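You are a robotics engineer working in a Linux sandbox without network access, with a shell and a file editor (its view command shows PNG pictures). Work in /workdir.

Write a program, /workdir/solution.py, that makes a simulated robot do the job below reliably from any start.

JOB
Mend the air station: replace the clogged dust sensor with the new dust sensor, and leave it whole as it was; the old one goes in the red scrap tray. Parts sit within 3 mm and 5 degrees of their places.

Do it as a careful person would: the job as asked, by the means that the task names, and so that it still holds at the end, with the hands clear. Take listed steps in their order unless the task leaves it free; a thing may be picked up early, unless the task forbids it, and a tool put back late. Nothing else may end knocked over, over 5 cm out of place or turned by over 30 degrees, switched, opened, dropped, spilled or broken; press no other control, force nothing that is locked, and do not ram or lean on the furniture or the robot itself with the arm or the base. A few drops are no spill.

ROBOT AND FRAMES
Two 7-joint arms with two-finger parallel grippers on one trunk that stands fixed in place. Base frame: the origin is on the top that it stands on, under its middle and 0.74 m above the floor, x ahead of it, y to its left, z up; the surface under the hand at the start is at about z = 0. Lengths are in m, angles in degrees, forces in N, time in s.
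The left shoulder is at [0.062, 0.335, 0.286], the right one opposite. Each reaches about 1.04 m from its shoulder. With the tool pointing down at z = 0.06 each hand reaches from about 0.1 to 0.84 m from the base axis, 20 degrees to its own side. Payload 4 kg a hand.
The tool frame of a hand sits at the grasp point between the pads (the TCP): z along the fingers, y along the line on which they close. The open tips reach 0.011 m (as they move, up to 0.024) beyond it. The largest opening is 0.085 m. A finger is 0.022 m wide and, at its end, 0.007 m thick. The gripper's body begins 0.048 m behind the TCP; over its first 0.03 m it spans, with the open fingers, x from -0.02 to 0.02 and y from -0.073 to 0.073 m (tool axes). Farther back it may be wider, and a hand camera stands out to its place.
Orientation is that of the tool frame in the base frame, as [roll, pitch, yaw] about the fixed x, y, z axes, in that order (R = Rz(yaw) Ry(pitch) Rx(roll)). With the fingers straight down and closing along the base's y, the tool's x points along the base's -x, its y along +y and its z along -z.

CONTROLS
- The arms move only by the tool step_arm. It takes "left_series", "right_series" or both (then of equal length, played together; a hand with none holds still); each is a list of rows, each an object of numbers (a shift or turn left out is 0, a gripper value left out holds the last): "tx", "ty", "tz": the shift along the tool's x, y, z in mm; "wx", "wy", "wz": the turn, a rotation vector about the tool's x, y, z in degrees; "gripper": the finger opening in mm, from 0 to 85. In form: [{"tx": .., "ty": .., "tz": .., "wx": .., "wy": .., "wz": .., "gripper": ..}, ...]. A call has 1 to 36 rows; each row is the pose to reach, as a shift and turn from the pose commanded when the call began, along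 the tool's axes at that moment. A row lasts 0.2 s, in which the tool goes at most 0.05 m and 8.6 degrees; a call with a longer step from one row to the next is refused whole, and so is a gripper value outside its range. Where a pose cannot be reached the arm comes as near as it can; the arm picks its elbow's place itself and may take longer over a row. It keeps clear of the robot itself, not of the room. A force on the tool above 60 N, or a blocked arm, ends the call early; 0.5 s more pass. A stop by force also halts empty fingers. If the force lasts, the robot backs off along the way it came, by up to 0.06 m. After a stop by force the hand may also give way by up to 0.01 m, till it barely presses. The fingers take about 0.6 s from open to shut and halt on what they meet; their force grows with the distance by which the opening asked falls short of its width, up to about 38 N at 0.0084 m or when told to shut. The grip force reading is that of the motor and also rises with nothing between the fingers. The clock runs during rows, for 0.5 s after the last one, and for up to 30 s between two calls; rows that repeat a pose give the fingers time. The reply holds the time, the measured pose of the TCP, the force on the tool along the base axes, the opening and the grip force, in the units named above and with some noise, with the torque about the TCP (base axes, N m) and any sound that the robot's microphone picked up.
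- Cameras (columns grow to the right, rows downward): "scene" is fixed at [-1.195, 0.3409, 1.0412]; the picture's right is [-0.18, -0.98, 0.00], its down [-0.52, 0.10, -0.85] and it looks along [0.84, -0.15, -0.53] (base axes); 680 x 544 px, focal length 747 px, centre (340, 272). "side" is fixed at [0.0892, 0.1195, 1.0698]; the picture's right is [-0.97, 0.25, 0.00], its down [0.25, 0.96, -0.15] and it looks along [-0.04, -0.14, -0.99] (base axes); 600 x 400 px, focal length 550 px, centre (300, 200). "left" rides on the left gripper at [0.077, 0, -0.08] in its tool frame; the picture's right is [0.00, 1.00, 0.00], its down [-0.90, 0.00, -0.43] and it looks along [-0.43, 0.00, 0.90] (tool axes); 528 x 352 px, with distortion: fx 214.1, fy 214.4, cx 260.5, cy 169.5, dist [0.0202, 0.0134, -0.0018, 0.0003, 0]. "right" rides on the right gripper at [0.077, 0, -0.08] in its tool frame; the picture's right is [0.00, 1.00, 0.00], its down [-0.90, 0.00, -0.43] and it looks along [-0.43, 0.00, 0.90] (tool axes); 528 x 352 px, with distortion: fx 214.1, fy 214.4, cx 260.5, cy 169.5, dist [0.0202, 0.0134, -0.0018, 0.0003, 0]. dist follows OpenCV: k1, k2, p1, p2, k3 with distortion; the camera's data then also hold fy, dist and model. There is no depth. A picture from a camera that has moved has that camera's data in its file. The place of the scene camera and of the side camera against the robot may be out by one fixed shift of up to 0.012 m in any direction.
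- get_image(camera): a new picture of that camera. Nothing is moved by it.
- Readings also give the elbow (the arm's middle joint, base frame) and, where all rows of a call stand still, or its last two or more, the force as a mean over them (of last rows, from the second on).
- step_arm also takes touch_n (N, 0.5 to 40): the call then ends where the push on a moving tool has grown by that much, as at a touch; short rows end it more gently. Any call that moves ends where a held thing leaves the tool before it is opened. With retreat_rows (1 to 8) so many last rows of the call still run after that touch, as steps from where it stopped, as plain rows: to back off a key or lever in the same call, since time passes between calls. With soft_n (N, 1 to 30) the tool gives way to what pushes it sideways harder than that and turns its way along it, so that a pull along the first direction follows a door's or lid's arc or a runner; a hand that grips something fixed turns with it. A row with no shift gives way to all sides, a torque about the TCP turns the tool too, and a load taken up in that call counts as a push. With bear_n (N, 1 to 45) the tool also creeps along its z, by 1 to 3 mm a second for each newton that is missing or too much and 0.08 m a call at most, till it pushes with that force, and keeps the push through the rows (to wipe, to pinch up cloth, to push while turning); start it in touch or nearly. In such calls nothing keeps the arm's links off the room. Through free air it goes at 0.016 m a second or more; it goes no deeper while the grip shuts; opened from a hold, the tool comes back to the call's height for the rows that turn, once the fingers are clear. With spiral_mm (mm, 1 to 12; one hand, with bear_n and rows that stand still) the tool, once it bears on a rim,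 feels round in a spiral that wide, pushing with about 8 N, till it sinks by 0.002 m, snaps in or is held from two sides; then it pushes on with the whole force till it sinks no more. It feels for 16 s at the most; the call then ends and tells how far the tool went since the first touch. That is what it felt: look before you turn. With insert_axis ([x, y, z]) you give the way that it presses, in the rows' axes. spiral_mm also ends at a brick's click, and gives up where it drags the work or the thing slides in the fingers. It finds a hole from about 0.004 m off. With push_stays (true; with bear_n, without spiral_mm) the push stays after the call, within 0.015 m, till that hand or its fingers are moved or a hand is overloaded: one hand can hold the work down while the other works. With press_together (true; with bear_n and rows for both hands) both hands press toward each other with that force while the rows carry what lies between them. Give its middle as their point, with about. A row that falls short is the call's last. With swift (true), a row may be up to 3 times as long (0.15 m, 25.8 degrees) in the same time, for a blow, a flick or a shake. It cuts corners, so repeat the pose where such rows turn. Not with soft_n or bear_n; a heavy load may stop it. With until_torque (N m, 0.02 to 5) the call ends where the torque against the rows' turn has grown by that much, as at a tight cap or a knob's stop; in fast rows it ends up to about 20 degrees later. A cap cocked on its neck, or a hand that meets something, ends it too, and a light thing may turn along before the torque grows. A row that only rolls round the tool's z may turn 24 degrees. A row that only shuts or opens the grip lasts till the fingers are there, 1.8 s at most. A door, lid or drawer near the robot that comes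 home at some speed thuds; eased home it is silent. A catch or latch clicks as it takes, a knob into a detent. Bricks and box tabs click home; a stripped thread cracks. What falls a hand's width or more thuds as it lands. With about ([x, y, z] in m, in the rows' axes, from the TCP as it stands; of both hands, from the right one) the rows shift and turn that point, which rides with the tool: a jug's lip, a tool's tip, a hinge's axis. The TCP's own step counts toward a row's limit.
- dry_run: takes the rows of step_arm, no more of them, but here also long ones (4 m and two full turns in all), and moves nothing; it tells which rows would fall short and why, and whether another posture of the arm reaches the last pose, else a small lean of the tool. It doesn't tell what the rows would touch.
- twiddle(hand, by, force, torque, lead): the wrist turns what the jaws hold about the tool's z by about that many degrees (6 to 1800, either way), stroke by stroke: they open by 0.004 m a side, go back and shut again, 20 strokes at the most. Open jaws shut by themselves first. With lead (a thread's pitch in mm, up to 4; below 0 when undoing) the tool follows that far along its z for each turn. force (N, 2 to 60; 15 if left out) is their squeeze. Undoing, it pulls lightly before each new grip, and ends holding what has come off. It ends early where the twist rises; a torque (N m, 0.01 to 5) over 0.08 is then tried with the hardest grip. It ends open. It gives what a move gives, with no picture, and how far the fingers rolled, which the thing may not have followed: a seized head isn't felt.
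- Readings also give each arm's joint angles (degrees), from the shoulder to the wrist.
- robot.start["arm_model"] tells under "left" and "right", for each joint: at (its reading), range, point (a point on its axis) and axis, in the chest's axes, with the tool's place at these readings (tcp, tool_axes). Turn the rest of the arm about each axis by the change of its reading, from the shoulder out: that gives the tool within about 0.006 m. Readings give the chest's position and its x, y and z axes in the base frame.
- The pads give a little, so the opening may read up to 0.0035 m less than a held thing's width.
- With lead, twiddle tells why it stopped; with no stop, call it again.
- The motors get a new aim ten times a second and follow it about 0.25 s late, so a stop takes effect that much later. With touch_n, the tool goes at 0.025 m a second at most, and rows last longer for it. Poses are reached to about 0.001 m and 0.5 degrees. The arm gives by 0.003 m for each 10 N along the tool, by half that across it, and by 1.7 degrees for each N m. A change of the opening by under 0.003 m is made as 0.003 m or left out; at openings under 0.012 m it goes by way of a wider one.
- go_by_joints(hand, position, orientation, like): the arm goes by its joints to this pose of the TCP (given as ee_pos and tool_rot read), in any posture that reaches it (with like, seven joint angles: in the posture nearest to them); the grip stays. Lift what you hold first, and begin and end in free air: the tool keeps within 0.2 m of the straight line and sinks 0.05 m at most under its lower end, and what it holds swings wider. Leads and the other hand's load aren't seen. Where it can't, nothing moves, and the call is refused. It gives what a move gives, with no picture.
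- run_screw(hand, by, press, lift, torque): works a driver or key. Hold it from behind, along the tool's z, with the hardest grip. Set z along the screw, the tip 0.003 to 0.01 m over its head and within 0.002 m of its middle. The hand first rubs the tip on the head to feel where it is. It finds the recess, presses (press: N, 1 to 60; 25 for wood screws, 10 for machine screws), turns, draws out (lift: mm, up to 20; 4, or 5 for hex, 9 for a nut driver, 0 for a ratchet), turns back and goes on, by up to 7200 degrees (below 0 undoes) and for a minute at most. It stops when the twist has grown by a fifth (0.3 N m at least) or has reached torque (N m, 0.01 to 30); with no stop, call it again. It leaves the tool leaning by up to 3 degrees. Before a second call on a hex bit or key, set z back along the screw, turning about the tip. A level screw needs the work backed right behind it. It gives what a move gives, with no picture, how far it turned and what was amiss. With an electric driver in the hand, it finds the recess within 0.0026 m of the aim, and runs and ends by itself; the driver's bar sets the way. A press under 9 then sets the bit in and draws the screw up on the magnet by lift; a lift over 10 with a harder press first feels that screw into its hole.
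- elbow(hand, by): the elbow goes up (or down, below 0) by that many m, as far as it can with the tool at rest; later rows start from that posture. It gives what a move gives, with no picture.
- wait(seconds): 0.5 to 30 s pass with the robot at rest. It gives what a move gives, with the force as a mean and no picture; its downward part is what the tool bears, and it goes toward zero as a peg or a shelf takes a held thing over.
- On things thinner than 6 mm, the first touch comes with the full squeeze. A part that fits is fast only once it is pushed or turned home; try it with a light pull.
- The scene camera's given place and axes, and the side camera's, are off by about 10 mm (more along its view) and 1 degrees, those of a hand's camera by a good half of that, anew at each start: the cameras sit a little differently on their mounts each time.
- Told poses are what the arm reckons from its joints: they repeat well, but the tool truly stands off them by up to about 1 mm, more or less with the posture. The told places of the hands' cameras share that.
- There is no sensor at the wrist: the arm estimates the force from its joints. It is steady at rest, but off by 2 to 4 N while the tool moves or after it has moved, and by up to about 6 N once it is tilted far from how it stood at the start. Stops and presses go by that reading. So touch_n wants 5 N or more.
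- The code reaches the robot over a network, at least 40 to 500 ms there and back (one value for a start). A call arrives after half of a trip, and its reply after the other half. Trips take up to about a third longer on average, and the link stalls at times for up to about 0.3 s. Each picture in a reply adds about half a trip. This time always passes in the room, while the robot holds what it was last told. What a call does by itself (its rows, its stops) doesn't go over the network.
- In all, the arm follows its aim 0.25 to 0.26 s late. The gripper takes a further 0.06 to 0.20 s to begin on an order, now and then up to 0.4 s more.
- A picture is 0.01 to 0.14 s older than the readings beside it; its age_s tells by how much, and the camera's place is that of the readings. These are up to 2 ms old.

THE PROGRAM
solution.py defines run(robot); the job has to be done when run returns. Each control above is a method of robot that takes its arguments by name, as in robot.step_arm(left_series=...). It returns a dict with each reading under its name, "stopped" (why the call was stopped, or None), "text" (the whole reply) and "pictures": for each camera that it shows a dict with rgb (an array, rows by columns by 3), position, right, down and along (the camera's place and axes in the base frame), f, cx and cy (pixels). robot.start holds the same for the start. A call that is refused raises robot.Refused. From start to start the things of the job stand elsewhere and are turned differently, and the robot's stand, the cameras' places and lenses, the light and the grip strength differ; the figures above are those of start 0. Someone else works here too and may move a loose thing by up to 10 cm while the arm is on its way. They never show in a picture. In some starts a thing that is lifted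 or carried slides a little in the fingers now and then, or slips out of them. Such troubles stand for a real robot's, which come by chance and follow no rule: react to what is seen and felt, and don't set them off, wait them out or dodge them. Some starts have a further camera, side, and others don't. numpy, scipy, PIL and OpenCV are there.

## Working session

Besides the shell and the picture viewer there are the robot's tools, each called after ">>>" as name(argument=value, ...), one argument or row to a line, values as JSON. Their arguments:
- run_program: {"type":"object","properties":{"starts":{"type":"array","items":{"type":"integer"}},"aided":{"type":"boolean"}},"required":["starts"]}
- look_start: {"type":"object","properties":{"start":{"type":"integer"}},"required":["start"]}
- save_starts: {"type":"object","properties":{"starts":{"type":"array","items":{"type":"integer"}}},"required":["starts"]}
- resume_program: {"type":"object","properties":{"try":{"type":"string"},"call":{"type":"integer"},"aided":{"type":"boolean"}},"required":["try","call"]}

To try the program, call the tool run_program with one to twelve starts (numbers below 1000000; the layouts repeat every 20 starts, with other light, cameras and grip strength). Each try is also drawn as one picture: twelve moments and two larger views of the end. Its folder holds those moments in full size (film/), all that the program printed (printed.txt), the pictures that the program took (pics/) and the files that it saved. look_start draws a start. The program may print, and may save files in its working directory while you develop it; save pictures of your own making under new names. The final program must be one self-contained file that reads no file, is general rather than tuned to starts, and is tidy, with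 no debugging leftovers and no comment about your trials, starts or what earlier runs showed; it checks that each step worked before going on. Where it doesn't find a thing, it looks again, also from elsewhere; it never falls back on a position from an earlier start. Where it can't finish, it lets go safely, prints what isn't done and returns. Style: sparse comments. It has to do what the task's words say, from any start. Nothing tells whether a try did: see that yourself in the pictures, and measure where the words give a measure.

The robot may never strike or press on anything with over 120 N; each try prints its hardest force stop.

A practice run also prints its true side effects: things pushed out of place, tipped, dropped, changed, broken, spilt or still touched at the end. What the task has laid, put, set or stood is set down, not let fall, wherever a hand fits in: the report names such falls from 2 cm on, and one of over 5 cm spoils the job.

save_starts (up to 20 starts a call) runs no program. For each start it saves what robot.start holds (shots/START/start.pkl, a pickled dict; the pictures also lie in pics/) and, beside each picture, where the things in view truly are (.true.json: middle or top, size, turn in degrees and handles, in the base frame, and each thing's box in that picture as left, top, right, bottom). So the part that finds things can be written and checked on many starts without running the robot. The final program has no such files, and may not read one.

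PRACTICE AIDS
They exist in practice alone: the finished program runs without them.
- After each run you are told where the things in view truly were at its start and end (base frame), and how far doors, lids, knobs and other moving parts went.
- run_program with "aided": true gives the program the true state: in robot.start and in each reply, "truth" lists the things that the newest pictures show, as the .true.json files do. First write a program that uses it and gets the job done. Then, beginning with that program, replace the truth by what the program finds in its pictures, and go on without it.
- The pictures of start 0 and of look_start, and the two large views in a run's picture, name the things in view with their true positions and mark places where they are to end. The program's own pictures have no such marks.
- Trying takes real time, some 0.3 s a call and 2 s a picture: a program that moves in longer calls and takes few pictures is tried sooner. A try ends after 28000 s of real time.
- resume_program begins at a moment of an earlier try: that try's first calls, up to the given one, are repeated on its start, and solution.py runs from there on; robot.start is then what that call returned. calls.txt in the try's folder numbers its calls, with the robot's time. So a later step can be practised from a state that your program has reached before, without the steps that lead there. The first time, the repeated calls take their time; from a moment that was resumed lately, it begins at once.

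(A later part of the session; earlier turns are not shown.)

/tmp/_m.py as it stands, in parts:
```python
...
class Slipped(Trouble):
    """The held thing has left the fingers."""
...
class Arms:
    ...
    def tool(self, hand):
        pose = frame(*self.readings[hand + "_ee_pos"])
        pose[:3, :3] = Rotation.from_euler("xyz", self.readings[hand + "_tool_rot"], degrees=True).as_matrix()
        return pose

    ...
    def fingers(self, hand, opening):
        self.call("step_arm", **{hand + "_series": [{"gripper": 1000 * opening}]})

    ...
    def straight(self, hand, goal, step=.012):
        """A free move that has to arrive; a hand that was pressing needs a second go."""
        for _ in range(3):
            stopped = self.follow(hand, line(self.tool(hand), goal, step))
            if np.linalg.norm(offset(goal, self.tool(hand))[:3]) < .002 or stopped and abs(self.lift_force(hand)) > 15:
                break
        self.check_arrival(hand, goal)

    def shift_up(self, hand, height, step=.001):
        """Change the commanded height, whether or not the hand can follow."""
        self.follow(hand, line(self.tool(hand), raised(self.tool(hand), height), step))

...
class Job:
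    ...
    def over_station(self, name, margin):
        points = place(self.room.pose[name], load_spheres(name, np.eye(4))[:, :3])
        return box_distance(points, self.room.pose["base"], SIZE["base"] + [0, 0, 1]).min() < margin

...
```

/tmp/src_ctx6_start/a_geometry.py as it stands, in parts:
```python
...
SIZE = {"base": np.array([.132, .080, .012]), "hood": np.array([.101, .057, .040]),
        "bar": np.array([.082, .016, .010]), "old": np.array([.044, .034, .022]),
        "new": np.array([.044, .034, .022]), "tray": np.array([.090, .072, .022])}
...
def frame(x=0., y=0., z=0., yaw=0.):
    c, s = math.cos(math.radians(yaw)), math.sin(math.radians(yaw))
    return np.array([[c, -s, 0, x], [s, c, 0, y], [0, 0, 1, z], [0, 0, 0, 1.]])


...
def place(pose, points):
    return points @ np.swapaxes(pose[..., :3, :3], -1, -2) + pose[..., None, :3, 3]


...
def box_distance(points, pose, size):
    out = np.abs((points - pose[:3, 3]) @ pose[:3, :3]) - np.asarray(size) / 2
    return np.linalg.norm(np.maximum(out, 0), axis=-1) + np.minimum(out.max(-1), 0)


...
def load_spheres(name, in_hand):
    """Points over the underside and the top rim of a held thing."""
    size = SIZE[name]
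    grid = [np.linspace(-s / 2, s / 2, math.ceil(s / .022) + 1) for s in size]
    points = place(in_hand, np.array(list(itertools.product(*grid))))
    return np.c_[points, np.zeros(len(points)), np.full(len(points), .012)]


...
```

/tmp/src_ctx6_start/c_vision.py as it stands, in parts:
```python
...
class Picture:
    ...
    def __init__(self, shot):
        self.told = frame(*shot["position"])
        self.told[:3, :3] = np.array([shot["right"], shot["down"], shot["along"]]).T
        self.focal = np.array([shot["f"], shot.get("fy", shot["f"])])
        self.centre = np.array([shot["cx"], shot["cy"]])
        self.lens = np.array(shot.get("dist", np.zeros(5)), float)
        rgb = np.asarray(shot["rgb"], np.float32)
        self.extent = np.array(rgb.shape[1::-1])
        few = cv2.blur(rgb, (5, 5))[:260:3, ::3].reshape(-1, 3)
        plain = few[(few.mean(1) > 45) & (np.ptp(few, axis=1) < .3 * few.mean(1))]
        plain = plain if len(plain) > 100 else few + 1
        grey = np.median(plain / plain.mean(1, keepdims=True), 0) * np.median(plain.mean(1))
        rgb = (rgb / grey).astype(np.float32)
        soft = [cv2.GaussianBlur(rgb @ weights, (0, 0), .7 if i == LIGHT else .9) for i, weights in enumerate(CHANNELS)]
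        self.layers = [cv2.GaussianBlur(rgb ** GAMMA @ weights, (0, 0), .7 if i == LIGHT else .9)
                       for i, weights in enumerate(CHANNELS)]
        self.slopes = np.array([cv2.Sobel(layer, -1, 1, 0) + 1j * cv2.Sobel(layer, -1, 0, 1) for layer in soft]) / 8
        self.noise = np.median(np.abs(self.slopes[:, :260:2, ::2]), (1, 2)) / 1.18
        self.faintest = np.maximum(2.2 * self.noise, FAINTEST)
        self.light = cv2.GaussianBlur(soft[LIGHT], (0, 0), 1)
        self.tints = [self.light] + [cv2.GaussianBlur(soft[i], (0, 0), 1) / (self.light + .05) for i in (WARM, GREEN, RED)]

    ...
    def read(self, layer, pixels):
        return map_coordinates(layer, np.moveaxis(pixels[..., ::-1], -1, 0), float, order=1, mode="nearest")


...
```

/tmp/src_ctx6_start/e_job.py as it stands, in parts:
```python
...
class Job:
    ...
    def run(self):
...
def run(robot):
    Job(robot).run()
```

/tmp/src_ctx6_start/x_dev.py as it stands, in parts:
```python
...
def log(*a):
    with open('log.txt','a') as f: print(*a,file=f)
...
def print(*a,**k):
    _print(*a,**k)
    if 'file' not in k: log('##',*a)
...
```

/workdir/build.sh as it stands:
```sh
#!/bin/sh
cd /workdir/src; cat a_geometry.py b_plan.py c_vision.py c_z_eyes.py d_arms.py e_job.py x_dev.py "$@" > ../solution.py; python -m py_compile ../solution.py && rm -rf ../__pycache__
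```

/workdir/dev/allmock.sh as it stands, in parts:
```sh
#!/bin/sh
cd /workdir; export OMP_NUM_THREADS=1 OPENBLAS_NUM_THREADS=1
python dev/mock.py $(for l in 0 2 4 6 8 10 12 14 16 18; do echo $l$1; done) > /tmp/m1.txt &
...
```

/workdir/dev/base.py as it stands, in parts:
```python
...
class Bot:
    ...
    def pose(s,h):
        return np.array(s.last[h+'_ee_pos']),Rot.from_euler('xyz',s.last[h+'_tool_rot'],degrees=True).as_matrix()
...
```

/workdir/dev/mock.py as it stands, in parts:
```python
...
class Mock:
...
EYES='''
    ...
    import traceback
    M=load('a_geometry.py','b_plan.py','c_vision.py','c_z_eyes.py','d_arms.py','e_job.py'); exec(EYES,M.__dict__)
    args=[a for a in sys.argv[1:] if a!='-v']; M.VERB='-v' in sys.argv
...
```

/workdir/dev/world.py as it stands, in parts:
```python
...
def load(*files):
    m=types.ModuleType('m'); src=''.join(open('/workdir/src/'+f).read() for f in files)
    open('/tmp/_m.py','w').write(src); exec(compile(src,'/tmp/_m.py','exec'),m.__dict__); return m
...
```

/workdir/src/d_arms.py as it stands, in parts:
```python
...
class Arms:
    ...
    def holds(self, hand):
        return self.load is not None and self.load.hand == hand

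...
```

View /tmp/m.png

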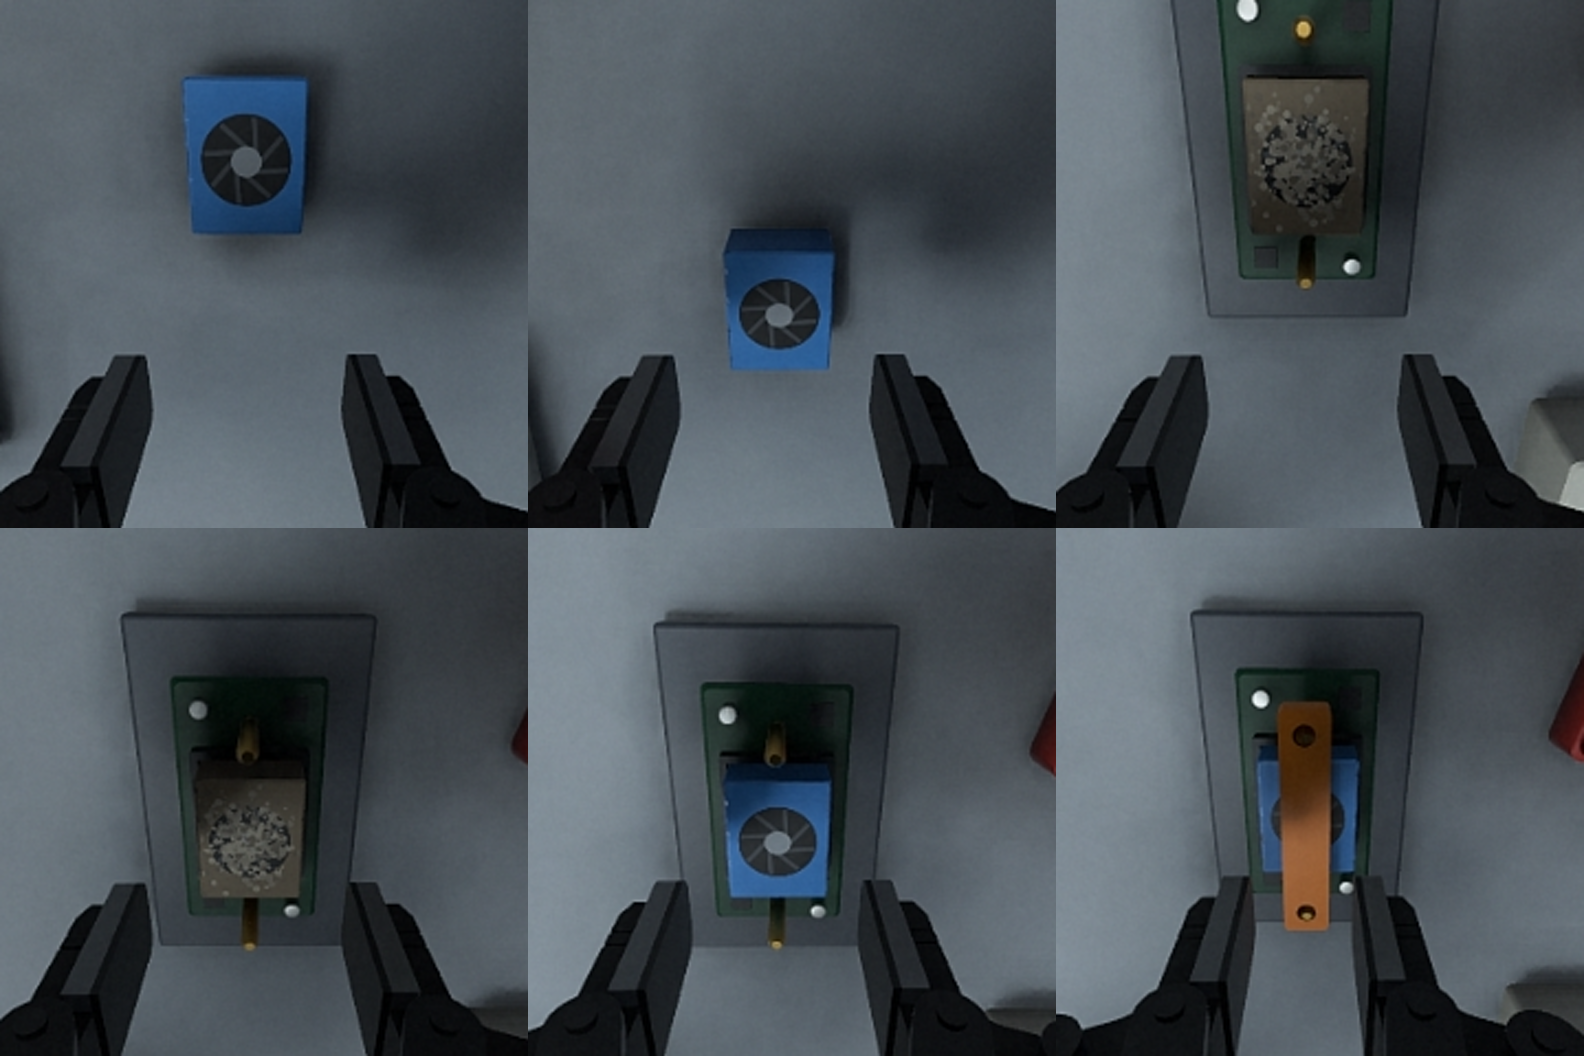

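```bash
cd /workdir; cat > /tmp/sides.py <<'E'
import pickle,numpy as np,cv2,glob,sys
sys.path.insert(0,'/workdir')
src=''.join(open('/workdir/src/'+f).read() for f in ('a_geometry.py','b_plan.py','c_vision.py'))
exec(src)
name=sys.argv[1]
best={k:[] for k in ('+x','-x','+y','-y')}
for f in glob.glob('runs/02[27]_*/p*.pkl'):
    d=pickle.load(open(f,'rb'))
    t=[t for t in d['truth'] or [] if t['name']==name]
    if not t or t[0].get('tilt',0)>3 or t[0]['centre'][2]>.016 and name[0]=='n': continue
    t=t[0]; P=frame(*t['centre'],t['yaw']); s=d['pic']
    cam=frame(*s['position']); cam[:3,:3]=np.array([s['right'],s['down'],s['along']]).T; cam=cam@d['mount'][d['hand']]
    e=np.linalg.inv(P)@cam[:,3]; e=e[:3]; r=np.linalg.norm(e)
    c=(np.linalg.inv(cam)@P[:,3])[:3]
    u=c[:2]/c[2]*s['f']+[s['cx'],s['cy']]
    if c[2]<.02 or not (40<u[0]<488 and 40<u[1]<250): continue
    for k,v in (('+x',e[0]-.022),('-x',-e[0]-.022),('+y',e[1]-.017),('-y',-e[1]-.017)):
        best[k].append((v/r**2/ r**.3,f,u,c[2],s['rgb']))
rows=[]
for k in best:
    row=[]
    for sc,f,u,z,im in sorted(best[k],key=lambda b:-b[0])[:6]:
        h=int(max(16,.04*214/z)); im=np.pad(np.asarray(im),((100,100),(100,100),(0,0)))
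        x,y=int(u[0])+100,int(u[1])+100
        t=cv2.resize((255*(im[y-h:y+h,x-h:x+h]/255.)**.6).astype(np.uint8),(260,260),interpolation=cv2.INTER_CUBIC)[...,::-1].copy()
        cv2.putText(t,k+f[9:],(2,14),0,.45,(0,255,255),1); row.append(t)
    rows.append(np.hstack(row))
cv2.imwrite('/tmp/m.png',np.vstack(rows))
E
python /tmp/sides.py "new dust sensor"
```

```text
(no output)
```

View /tmp/m.png

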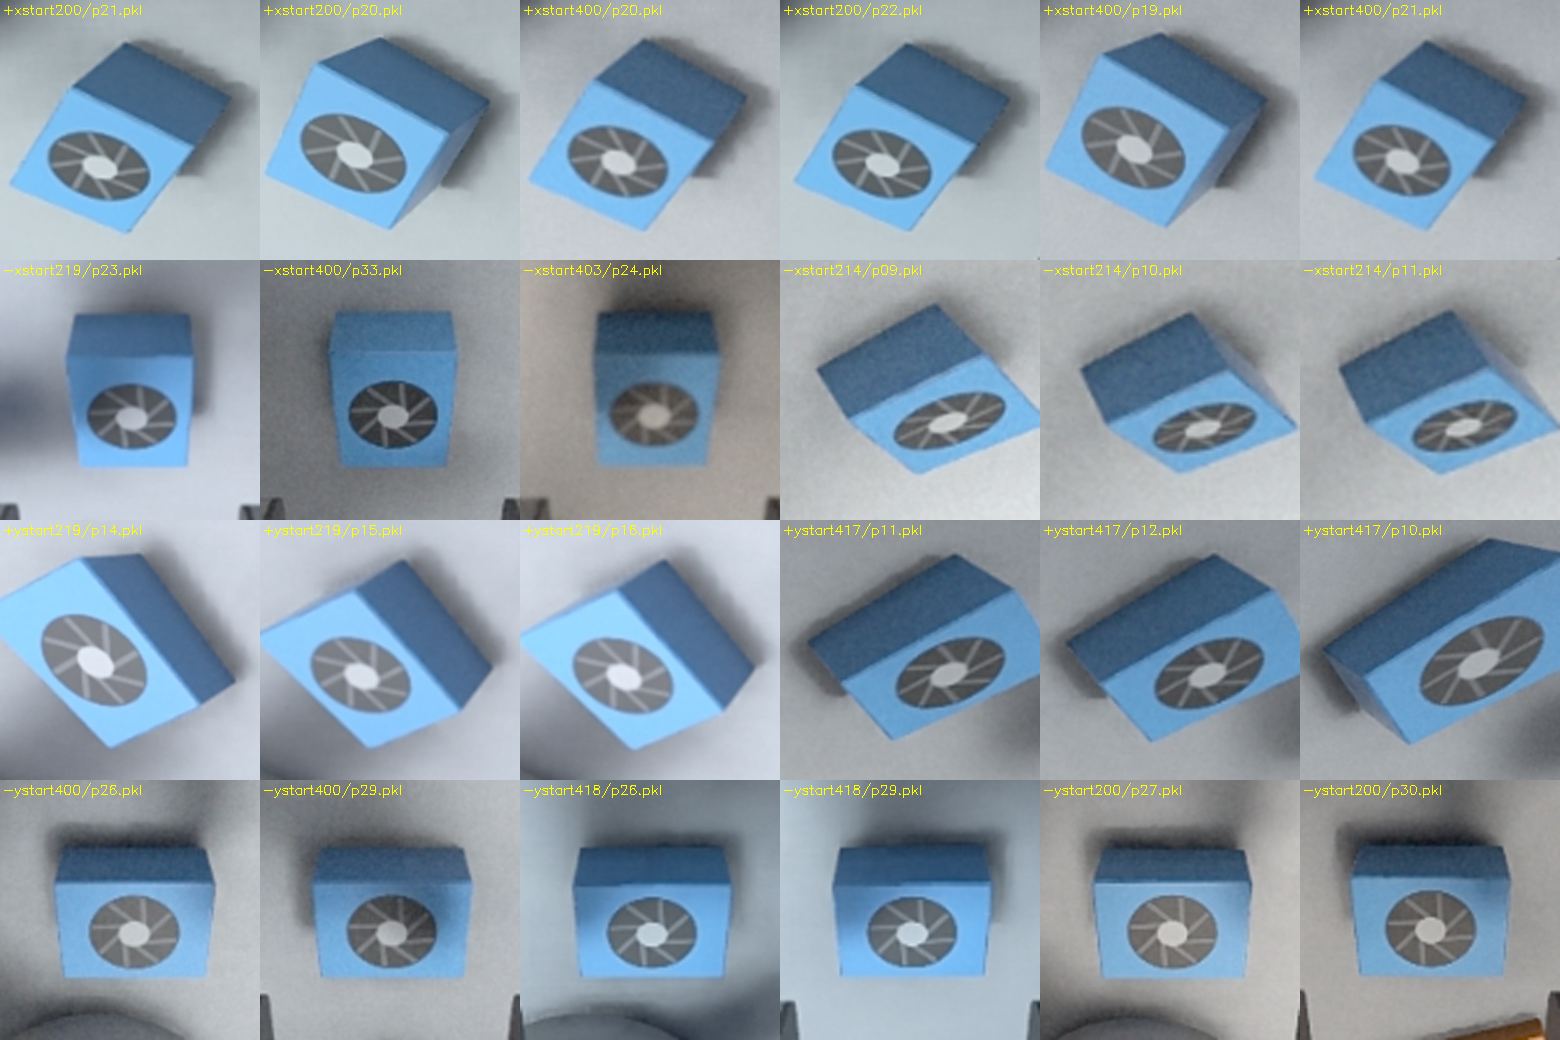

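```bash
cd /workdir; cat > /tmp/t7.py <<'E'
import sys; sys.path.insert(0,'/workdir/dev')
from mock import *
np.set_printoptions(precision=3,suppress=True,linewidth=200)
M=load('a_geometry.py','b_plan.py','c_vision.py','c_z_eyes.py','d_arms.py','e_job.py'); exec(EYES,M.__dict__)
r0=M.route
for L in sys.argv[1:]:
    R=Mock(M,int(L),None); J=M.Job(R); out=[]; tot=[0,0,0]
    def spy(room,hand,start,goal,shape,solids,other,lowest,*k):
        w=r0(room,hand,start,goal,shape,solids,other,lowest,*k)
        if J.arms.holds(hand) and w:
            Ld=J.arms.load; pts=M.load_spheres(Ld.name,Ld.pose)[:,:3]
            for n,p in room.pose.items():
                if n==Ld.name or J.eyes.on.get(n): continue
                ov=np.array([M.box_distance(M.place(t,pts),p,M.SIZE[n]+[0,0,1]).min()<.002 for t in w])
                if ov.any() and not ov[0] and not ov[-1]: out.append((Ld.name,n,int(ov.sum()))); tot[1]+=ov.sum()
                elif ov.any(): tot[2]+=ov.sum()
            tot[0]+=len(w)
        return w
    M.route=spy
    J.run(); print(L,[int(t) for t in tot],out)
E
export OMP_NUM_THREADS=1; python /tmp/t7.py 0 2 4 6 8 10 12 14 16 18 > /tmp/a.txt & python /tmp/t7.py 1 3 5 7 9 11 13 15 17 19 > /tmp/b.txt; wait; cat /tmp/a.txt /tmp/b.txt | grep -v mended
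```

```text
0 [102, 18, 49] [('hood', 'tray', 9), ('new', 'tray', 2), ('hood', 'tray', 7)]
2 [90, 14, 51] [('hood', 'tray', 7), ('hood', 'tray', 7)]
4 [100, 5, 61] [('new', 'hood', 5)]
6 [95, 10, 49] [('old', 'hood', 1), ('new', 'hood', 9)]
8 [89, 4, 49] [('old', 'bar', 4)]
10 [80, 4, 47] [('new', 'bar', 4)]
12 [88, 12, 50] [('hood', 'new', 8), ('old', 'bar', 4)]
14 [94, 0, 68] []
16 [79, 3, 45] [('old', 'bar', 3)]
18 [96, 0, 55] []
1 [102, 11, 65] [('hood', 'tray', 6), ('hood', 'tray', 5)]
3 [86, 0, 49] []
5 [95, 21, 43] [('hood', 'tray', 7), ('old', 'bar', 3), ('new', 'bar', 4), ('hood', 'tray', 7)]
7 [103, 19, 63] [('hood', 'new', 6), ('hood', 'tray', 5), ('hood', 'tray', 8)]
9 [101, 11, 48] [('bar', 'tray', 5), ('bar', 'tray', 6)]
11 [84, 2, 47] [('hood', 'new', 2)]
13 [89, 1, 54] [('new', 'hood', 1)]
15 [89, 6, 49] [('hood', 'tray', 4), ('old', 'new', 2)]
17 [108, 15, 66] [('hood', 'tray', 5), ('new', 'bar', 4), ('hood', 'tray', 6)]
19 [85, 13, 49] [('hood', 'tray', 7), ('hood', 'tray', 6)]
```

```bash
cd /workdir; ls runs | wc -l; grep -l "left the tool" runs/*/trace.txt; for f in $(grep -l "left the tool" runs/0{19,20,21,22,27}*/trace.txt); do echo $f; grep -B4 "left the tool" $f | cut -c1-170; done
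```

```text
69
runs/018_start13/trace.txt
runs/018_start18/trace.txt
runs/020_start100/trace.txt
runs/020_start105/trace.txt
runs/020_start109/trace.txt
runs/020_start113/trace.txt
runs/022_start207/trace.txt
runs/022_start210/trace.txt
runs/022_start212/trace.txt
runs/022_start214/trace.txt
runs/022_start215/trace.txt
runs/022_start219/trace.txt
runs/023_start310/trace.txt
runs/023_start312/trace.txt
runs/023_start319/trace.txt
runs/025_start312/trace.txt
runs/025_start319/trace.txt
runs/027_start402/trace.txt
runs/027_start404/trace.txt
runs/027_start405/trace.txt
runs/027_start413/trace.txt
runs/020_start100/trace.txt
158 342.9 feel<reach<transfer<advance left 12 [0.1171, -0.1454, 0.0351] [-180.0, 16.0, -128.0] F [1.6, -0.8, -0.1] op 0.05 0.0 oF [1.6, 0.6, -1.5] 
159 344.9 fingers<close_on<transfer<advance<run left 1 [0.1172, -0.1456, 0.0351] [-179.9, 16.0, -128.0] F [1.8, -1.0, 0.2] op 0.034 33.1 oF [1.7, 0.5, -1.6] 
160 346.7 straight<rise<lift<take_up left 4 [0.1174, -0.145, 0.0427] [-180.0, 16.0, -128.0] F [1.0, 0.0, -1.3] op 0.034 33.6 oF [1.6, 0.5, -1.5] 
161 348.7 straight<rise<lift<take_up left 5 [0.1175, -0.1451, 0.0782] [-180.0, 15.9, -128.0] F [-0.1, 1.3, -0.7] op 0.0319 2.3 oF [1.6, 0.5, -1.6] 
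162 349.9 travel<go<watch_from<hover left 19 [0.1174, -0.1453, 0.0813] [-179.9, 15.9, -128.0] F [-0.5, -0.1, 0.8] op 0.0 24.5 oF [1.7, 0.5, -1.6] ['stopped in row 1 (left
--
205 462.1 straight<reach<transfer<advance right 1 [0.273, -0.1935, 0.0658] [179.9, 0.0, 133.2] F [-0.1, -0.6, -1.5] op 0.0601 0.1 oF [-2.1, -2.5, -0.8] 
206 465.4 feel<reach<transfer<advance right 12 [0.2732, -0.1928, 0.031] [179.9, 0.0, 133.2] F [0.9, 0.0, -1.3] op 0.0601 0.1 oF [-2.1, -2.4, -0.7] 
207 467.3 fingers<close_on<transfer<advance<run right 1 [0.2732, -0.1926, 0.0314] [179.9, -0.3, 133.4] F [0.9, 0.4, -2.3] op 0.0441 32.9 oF [-2.1, -2.3, -0.7] 
208 469.2 straight<rise<lift<take_up right 4 [0.2734, -0.1923, 0.0397] [179.9, -0.3, 133.4] F [-0.4, -0.1, -0.8] op 0.0441 32.9 oF [-2.1, -2.3, -0.6] 
209 470.9 straight<rise<lift<take_up right 5 [0.273, -0.1931, 0.0694] [-179.7, -0.1, 133.4] F [1.7, -1.7, -0.4] op 0.0 23.0 oF [-2.1, -2.4, -0.8] ['stopped in row 5 (righ
--
358 815.8 feel<reach<transfer<advance right 12 [0.1867, 0.2883, 0.0316] [-180.0, 0.0, 42.1] F [-0.8, -0.6, -0.2] op 0.0504 0.0 oF [-0.9, 0.8, 0.1] 
359 817.2 fingers<close_on<transfer<advance<run right 1 [0.1868, 0.2884, 0.033] [-180.0, -0.1, 42.1] F [-0.4, 0.5, -0.8] op 0.034 33.3 oF [-0.8, 0.8, 0.0] 
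360 818.9 straight<rise<lift<take_up right 4 [0.1869, 0.2889, 0.0404] [-179.9, -0.1, 42.1] F [-0.9, -0.7, -2.5] op 0.034 32.9 oF [-0.9, 0.8, 0.0] 
361 821.0 straight<rise<lift<take_up right 5 [0.187, 0.2892, 0.0757] [-180.0, -0.1, 42.0] F [-0.4, -0.8, -1.2] op 0.034 32.2 oF [-1.0, 0.8, 0.0] 
362 824.5 travel<go<watch_from<hover right 13 [0.1102, 0.1093, 0.0949] [-180.0, 0.2, 70.5] F [1.3, 1.1, -3.3] op 0.0 26.1 oF [-1.0, 0.7, 0.0] ['stopped in row 13 (right h
runs/020_start105/trace.txt
38 91.2 shift_up<hold_down<open_station<advance left 2 [0.257, 0.134, 0.0317] [-179.9, 28.2, 16.6] F [-0.7, -1.3, 12.0] op 0.0688 2.6 oF [-2.2, -0.3, 0.2] 
39 92.9 shift_up<hold_down<open_station<advance left 2 [0.2575, 0.1334, 0.0322] [180.0, 27.8, 16.5] F [-1.6, -2.5, 24.4] op 0.0659 6.7 oF [-2.4, 0.0, 0.2] 
40 94.6 shift_up<pull<open_station<advance right 4 [0.2044, 0.1179, 0.0541] [-179.7, 20.0, -163.3] F [-3.1, 0.6, -1.4] op 0.057 40.0 oF [-1.7, -2.6, 24.6] ['heard: pop']
41 95.6 straight<open_station<advance<run left 1 [0.2572, 0.1337, 0.0325] [179.9, 27.6, 16.5] F [1.0, -3.7, 10.3] op 0.0653 3.2 oF [-3.1, 0.7, -1.5] 
42 96.6 straight<open_station<advance<run left 1 [0.256, 0.1353, 0.0359] [-179.7, 28.2, 16.6] F [-1.1, -1.6, 1.5] op 0.0688 0.1 oF [-3.1, 0.7, -1.4] ['stopped in row 1 (l
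runs/020_start109/trace.txt
50 84.3 shift_up<hold_down<open_station<advance right 2 [0.1885, 0.1755, 0.0317] [179.9, 28.0, -161.0] F [1.1, -1.4, 6.3] op 0.0687 2.2 oF [1.4, -0.1, -0.7] 
51 85.9 shift_up<hold_down<open_station<advance right 2 [0.1881, 0.1761, 0.0324] [179.9, 28.3, -161.1] F [-1.0, -1.7, 15.1] op 0.0659 7.0 oF [1.2, 0.1, -0.4] 
52 87.3 shift_up<pull<open_station<advance left 4 [0.2409, 0.1928, 0.0533] [179.7, 20.0, 18.8] F [-1.2, -0.7, -1.9] op 0.0568 29.7 oF [-0.8, -0.5, 12.5] ['heard: pop']
53 88.1 straight<open_station<advance<run right 1 [0.1885, 0.1755, 0.0328] [179.9, 27.8, -161.1] F [1.4, 3.2, 1.6] op 0.0648 1.3 oF [-0.4, 0.6, -2.9] 
54 89.0 straight<open_station<advance<run right 1 [0.1889, 0.1732, 0.0352] [-179.9, 27.8, -161.0] F [1.3, 1.5, -2.9] op 0.0685 0.1 oF [-0.4, 0.7, -2.8] ['stopped in row 1
runs/020_start113/trace.txt
39 87.0 feel<hold_down<open_station<advance right 15 [0.3927, -0.0371, 0.0314] [180.0, 28.2, -70.8] F [-1.2, -1.4, 0.5] op 0.0684 0.3 oF [3.3, -1.3, 0.2] ["stopped in row
40 88.1 shift_up<hold_down<open_station<advance right 2 [0.3928, -0.037, 0.0313] [-179.9, 28.4, -70.7] F [-1.2, -0.8, 8.1] op 0.0687 1.6 oF [3.2, -1.1, 0.3] 
41 90.1 shift_up<hold_down<open_station<advance right 2 [0.3938, -0.0366, 0.0312] [-179.8, 28.3, -70.7] F [0.2, -2.0, 16.6] op 0.0693 8.0 oF [3.2, -1.0, 0.2] 
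42 91.5 shift_up<pull<open_station<advance left 4 [0.3745, 0.0141, 0.0527] [180.0, 20.2, 109.2] F [2.5, -1.4, 0.2] op 0.0567 30.4 oF [-2.5, -2.3, 16.1] ['heard: pop']
43 93.0 straight<open_station<advance<run right 1 [0.3923, -0.0376, 0.0323] [-179.9, 27.6, -70.6] F [-2.0, -0.3, -1.1] op 0.0681 0.1 oF [2.6, -1.5, 0.2] ['stopped in row 
runs/022_start207/trace.txt
55 101.1 feel<hold_down<open_station<advance left 15 [0.3101, 0.1428, 0.031] [-180.0, 28.0, 41.1] F [1.9, 1.3, -0.4] op 0.0684 0.3 oF [-0.6, 1.0, 1.0] ["stopped in row 10
56 102.2 shift_up<hold_down<open_station<advance left 2 [0.3102, 0.1425, 0.0306] [-179.9, 28.1, 41.1] F [1.3, 1.6, 8.6] op 0.0691 2.4 oF [-0.8, 0.8, 0.6] 
57 103.9 shift_up<hold_down<open_station<advance left 2 [0.3112, 0.1417, 0.0303] [-179.8, 28.3, 41.1] F [-1.5, 0.3, 17.2] op 0.0696 5.9 oF [-0.7, 0.8, 0.5] 
58 105.4 shift_up<pull<open_station<advance right 4 [0.2688, 0.1069, 0.0542] [-180.0, 19.9, -139.0] F [0.5, 0.6, -1.8] op 0.0571 28.6 oF [1.7, 2.5, 20.2] ['heard: pop']
59 106.8 straight<open_station<advance<run left 1 [0.3077, 0.1439, 0.0309] [-179.9, 28.0, 41.0] F [-2.4, 3.2, 0.3] op 0.0684 1.7 oF [0.6, 0.6, -1.7] ['stopped in row 1 (l
runs/022_start210/trace.txt
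46 90.5 feel<hold_down<open_station<advance left 16 [0.3296, 0.1448, 0.0319] [179.9, 37.9, 76.0] F [-0.7, 0.9, -0.3] op 0.0684 0.1 oF [-0.9, 1.1, -1.6] ["stopped in row 1
47 92.2 shift_up<hold_down<open_station<advance left 2 [0.3288, 0.1446, 0.0315] [-179.9, 38.1, 75.9] F [-0.7, 1.2, 10.0] op 0.0703 2.5 oF [0.1, 0.4, -1.1] 
48 93.9 shift_up<hold_down<open_station<advance left 2 [0.326, 0.1452, 0.0302] [178.9, 38.2, 75.2] F [-8.5, 4.4, 16.2] op 0.0722 16.4 oF [0.2, 0.6, -1.2] 
49 95.3 shift_up<pull<open_station<advance right 4 [0.3156, 0.0884, 0.0534] [179.9, -19.9, 76.3] F [-0.9, 1.8, -2.3] op 0.0573 28.0 oF [-8.1, 4.3, 16.3] ['heard: pop']
50 97.0 straight<open_station<advance<run left 1 [0.3328, 0.1448, 0.034] [-179.4, 37.9, 76.9] F [-1.0, 1.3, 0.3] op 0.0684 0.1 oF [-0.7, -0.2, -2.6] ['stopped in row 1 (l
--
92 163.1 straight<reach<transfer<advance right 1 [0.3177, 0.0918, 0.0812] [-179.9, -0.1, 75.2] F [-1.5, 1.2, -0.5] op 0.05 0.0 oF [-0.3, -0.2, -0.3] 
93 166.1 feel<reach<transfer<advance right 12 [0.3183, 0.0917, 0.0474] [179.8, 0.3, 74.7] F [-0.2, 1.4, -1.3] op 0.05 0.0 oF [-0.4, -0.2, -0.4] 
94 167.8 fingers<close_on<transfer<advance<run right 1 [0.3183, 0.0918, 0.0484] [179.8, 0.3, 74.7] F [-0.9, 2.1, -1.5] op 0.034 27.5 oF [-0.3, -0.2, -0.3] 
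95 169.3 straight<rise<lift<put right 4 [0.3186, 0.0918, 0.0562] [179.8, 0.3, 74.7] F [0.0, 1.1, -2.2] op 0.034 27.3 oF [-0.3, -0.2, -0.3] 
96 171.0 straight<rise<lift<put right 5 [0.319, 0.0917, 0.0937] [179.8, 0.2, 74.7] F [0.7, 1.4, -1.9] op 0.0229 0.1 oF [-0.3, -0.1, -0.4] ['stopped in row 5 (right hand):
runs/022_start212/trace.txt
52 95.3 shift_up<hold_down<open_station<advance left 2 [0.2432, 0.1374, 0.0314] [-179.9, 27.9, 0.6] F [0.4, 0.3, 12.2] op 0.0694 2.5 oF [0.7, -0.6, -0.9] 
53 96.9 shift_up<hold_down<open_station<advance left 2 [0.243, 0.1371, 0.0306] [180.0, 27.9, 0.4] F [-0.2, -0.2, 19.5] op 0.0717 6.1 oF [0.9, -0.4, -1.0] 
54 98.3 shift_up<pull<open_station<advance right 4 [0.1883, 0.1375, 0.0533] [180.0, 20.2, -179.7] F [0.6, -1.3, -1.3] op 0.0568 32.2 oF [-0.2, 0.5, 24.9] ['heard: pop']
55 99.2 straight<open_station<advance<run left 1 [0.2438, 0.1374, 0.0325] [180.0, 27.7, 0.5] F [3.1, 0.7, 7.9] op 0.0656 3.4 oF [0.6, -1.3, -1.3] 
56 100.1 straight<open_station<advance<run left 1 [0.242, 0.1382, 0.0354] [-179.9, 28.6, 0.5] F [2.4, 0.4, 1.0] op 0.0683 0.0 oF [0.6, -1.3, -1.3] ['stopped in row 1 (lef
runs/022_start214/trace.txt
50 92.7 travel<open_station<advance<run right 3 [0.3207, -0.1274, 0.105] [-179.9, 27.8, -86.7] F [-1.1, -1.7, 0.4] op 0.068 0.1 oF [1.7, 1.1, 1.6] 
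51 97.2 feel<open_station<advance<run right 19 [0.3199, -0.0928, 0.0383] [-179.9, 28.2, -86.6] F [-0.7, -1.3, 0.7] op 0.068 0.1 oF [1.7, 0.9, 1.6] 
52 99.7 feel<hold_down<open_station<advance right 16 [0.32, -0.0926, 0.0317] [180.0, 28.2, -86.7] F [0.3, -1.2, 2.6] op 0.0684 0.1 oF [0.8, -1.0, 1.3] ["stopped in row 9 
53 101.5 shift_up<hold_down<open_station<advance right 2 [0.3197, -0.0925, 0.0313] [180.0, 28.1, -86.8] F [-2.1, -5.3, 19.9] op 0.0692 11.4 oF [0.2, -1.5, 1.3] 
54 103.2 shift_up<pull<open_station<advance left 4 [0.3169, -0.0384, 0.0527] [179.9, 20.4, 93.4] F [4.4, -1.3, -0.5] op 0.0566 27.9 oF [-0.2, -1.1, 1.2] ['heard: pop', 's
runs/022_start215/trace.txt
57 109.3 feel<hold_down<open_station<advance left 16 [0.2445, 0.1794, 0.0317] [179.9, 27.7, 44.9] F [-1.2, 1.2, 2.8] op 0.0684 0.6 oF [-0.5, -1.0, -1.2] ["stopped in row 
58 111.0 shift_up<hold_down<open_station<advance left 2 [0.2446, 0.1797, 0.0311] [-179.9, 27.6, 45.0] F [0.7, 2.8, 13.8] op 0.0705 5.3 oF [-0.3, -1.0, -1.4] 
59 112.7 shift_up<hold_down<open_station<advance left 2 [0.2447, 0.1795, 0.031] [180.0, 28.0, 44.8] F [-0.8, 3.1, 23.2] op 0.0708 8.2 oF [0.1, -1.1, -1.6] 
60 114.7 shift_up<pull<open_station<advance right 4 [0.2056, 0.1406, 0.0537] [-179.8, 19.6, -134.6] F [-0.7, -0.7, -1.9] op 0.0567 29.0 oF [-3.7, 7.9, 18.6] ['heard: pop'
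61 115.7 straight<open_station<advance<run left 1 [0.246, 0.1787, 0.0326] [-179.2, 27.9, 45.6] F [-0.1, 1.7, -0.4] op 0.0681 0.1 oF [1.1, -3.5, -2.3] ['stopped in row 1 (
runs/022_start219/trace.txt
45 86.3 shift_up<hold_down<open_station<advance left 2 [0.2487, 0.1477, 0.0312] [180.0, 48.2, 54.0] F [3.2, 1.0, 10.9] op 0.0687 1.8 oF [-1.6, -0.5, -0.7] 
46 87.9 shift_up<hold_down<open_station<advance left 2 [0.2489, 0.1484, 0.0313] [179.9, 48.7, 54.0] F [4.8, 3.3, 23.3] op 0.0672 8.8 oF [-1.7, -0.6, -0.7] 
47 89.4 shift_up<pull<open_station<advance right 4 [0.2247, 0.1161, 0.0537] [-180.0, -20.5, 54.2] F [-1.1, 0.0, -1.1] op 0.0573 34.4 oF [4.8, 3.3, 23.3] ['heard: pop']
48 90.3 straight<open_station<advance<run left 1 [0.2482, 0.1483, 0.0319] [179.9, 47.4, 53.7] F [3.3, 1.0, 6.4] op 0.0648 1.8 oF [-1.0, 0.0, -1.0] 
49 91.2 straight<open_station<advance<run left 1 [0.2481, 0.1471, 0.0349] [180.0, 47.8, 53.8] F [1.4, 0.8, -0.6] op 0.0684 0.0 oF [-1.0, 0.1, -1.0] ['stopped in row 1 (le
runs/027_start402/trace.txt
52 104.0 shift_up<hold_down<open_station<advance right 2 [0.2192, 0.066, 0.0317] [-180.0, 18.1, -136.5] F [0.6, -1.6, 8.5] op 0.0688 2.8 oF [3.3, 0.2, -1.1] 
53 105.8 shift_up<hold_down<open_station<advance right 2 [0.2187, 0.0664, 0.0322] [179.9, 18.4, -136.4] F [-0.4, -3.5, 20.3] op 0.0664 7.5 oF [3.4, 0.1, -1.0] 
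54 107.4 shift_up<pull<open_station<advance left 4 [0.2594, 0.1014, 0.0547] [179.9, 30.0, 43.0] F [2.1, -0.7, 0.0] op 0.0572 39.6 oF [-0.5, -3.5, 20.3] ['heard: pop']
55 108.5 straight<open_station<advance<run right 1 [0.2194, 0.0656, 0.0326] [179.8, 18.0, -136.8] F [-1.3, 0.5, 7.0] op 0.0652 2.7 oF [2.1, -0.7, -0.2] 
56 109.7 straight<open_station<advance<run right 1 [0.2201, 0.0631, 0.0341] [-180.0, 17.8, -136.8] F [0.8, 0.9, -0.6] op 0.0684 0.0 oF [2.1, -0.7, 0.0] ['stopped in row 1
runs/027_start404/trace.txt
55 112.5 straight<rise<lift<put right 5 [0.2062, -0.0498, 0.0971] [-179.8, 0.1, 90.2] F [-1.9, 0.2, -1.1] op 0.0573 44.4 oF [-0.1, 0.2, -0.6] 
56 116.4 travel<go<watch_from<hover right 14 [0.3405, -0.2299, 0.0794] [179.8, 0.3, 90.2] F [-1.4, 0.0, 1.1] op 0.0573 44.5 oF [0.0, 0.3, -0.6] 
57 117.4 travel<go<watch_from<hover right 1 [0.3406, -0.2301, 0.079] [-179.8, 0.0, 90.2] F [-0.5, -0.9, 1.5] op 0.0573 44.5 oF [0.0, 0.3, -0.6] 
58 image right
59 119.8 travel<go<hover<put right 4 [0.3397, -0.1799, 0.0792] [179.8, 0.5, 90.2] F [-2.2, 0.6, -0.2] op 0.0 32.0 oF [0.0, 0.3, -0.6] ['stopped in row 4 (right hand): the
runs/027_start405/trace.txt
53 108.5 shift_up<hold_down<open_station<advance left 2 [0.2482, 0.1308, 0.0314] [-179.8, 27.7, 16.7] F [-3.8, 1.2, 11.4] op 0.0688 2.8 oF [1.9, 0.0, 0.9] 
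54 110.1 shift_up<hold_down<open_station<advance left 2 [0.2485, 0.1308, 0.0317] [-179.9, 28.1, 16.6] F [-4.3, 2.4, 23.5] op 0.0677 9.5 oF [1.7, 0.0, 0.6] 
55 111.6 shift_up<pull<open_station<advance right 4 [0.2055, 0.1178, 0.0537] [179.8, 19.9, -163.7] F [0.5, -0.1, -0.2] op 0.0572 43.6 oF [-4.4, 2.4, 23.5] ['heard: pop']
56 112.9 straight<open_station<advance<run left 1 [0.2484, 0.1294, 0.0322] [180.0, 27.7, 16.2] F [-2.2, -3.0, 4.8] op 0.0664 3.4 oF [0.6, 0.0, 0.0] 
57 113.9 straight<open_station<advance<run left 1 [0.2462, 0.1323, 0.0361] [-179.6, 28.3, 16.6] F [-3.7, 0.4, -0.4] op 0.0684 0.0 oF [0.5, 0.2, -0.3] ['stopped in row 1 (
runs/027_start413/trace.txt
51 96.6 feel<open_station<advance<run right 19 [0.3922, -0.0379, 0.0386] [-179.9, 27.8, -70.6] F [-0.3, -0.7, 0.9] op 0.068 0.1 oF [0.7, -0.2, 1.5] 
52 99.2 feel<hold_down<open_station<advance right 16 [0.3923, -0.0382, 0.0317] [-179.9, 28.2, -70.6] F [-0.3, -1.1, 3.6] op 0.0685 0.1 oF [0.8, -0.1, 1.1] ["stopped in ro
53 100.2 shift_up<hold_down<open_station<advance right 2 [0.3926, -0.038, 0.0315] [-180.0, 28.3, -70.6] F [-1.6, -1.8, 12.1] op 0.0688 2.4 oF [0.8, 0.0, 1.2] 
54 101.9 shift_up<hold_down<open_station<advance right 2 [0.3931, -0.0382, 0.032] [-179.9, 28.3, -70.5] F [-1.5, -2.3, 18.8] op 0.0665 7.2 oF [0.8, 0.2, 1.2] 
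55 103.3 shift_up<pull<open_station<advance left 4 [0.3744, 0.0136, 0.0506] [179.7, 19.9, 109.2] F [0.5, 0.5, 1.4] op 0.0568 35.8 oF [-0.2, -1.3, 2.0] ['stopped in row 3 
```

```bash
cd /workdir; cat > dev/inject2.py <<'E'

def _plan(s):
    if not hasattr(s,'plan'):
        s.dice=np.random.default_rng(int(1e6*abs(sum(s.robot.start['pictures']['scene']['position']))))
        keys=[('hood','lift'),('bar','lift'),('old','lift'),('new','hover'),('bar','hover'),('hood','hover')]
        s.plan={keys[i] for i in s.dice.choice(6,3,replace=False)}; log('## plan',s.plan)
    return s.plan
def _drop(s,key):
    if key in _plan(s):
        s.plan.discard(key); hand=s.load.hand
        log('## DROP',key,np.round(s.room.pose[s.load.name][:3,3],3))
        s.fingers(hand,s.load.width+.004); s.shift_up(hand,.004,.002) ; s.fingers(hand,0)
        raise Slipped('injected')
_lift=Job.lift
def _lifted(j):
    _lift(j)
    if j.over_station(j.arms.load.name,0) and j.arms.load.destinations: _drop(j.arms,(j.arms.load.name,'lift'))
Job.lift=_lifted
_seat=Job.seat
def _seated(j,local):
    if (j.arms.load.name,'hover') in _plan(j.arms):
        d=j.arms.dice.normal(size=2)*.008
        j.arms.straight(j.arms.load.hand,frame(*d)@j.arms.tool(j.arms.load.hand))
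        _drop(j.arms,(j.arms.load.name,'hover'))
    _seat(j,local)
Job.seat=_seated
E
./build.sh ../dev/inject2.py
```

```text
(no output)
```

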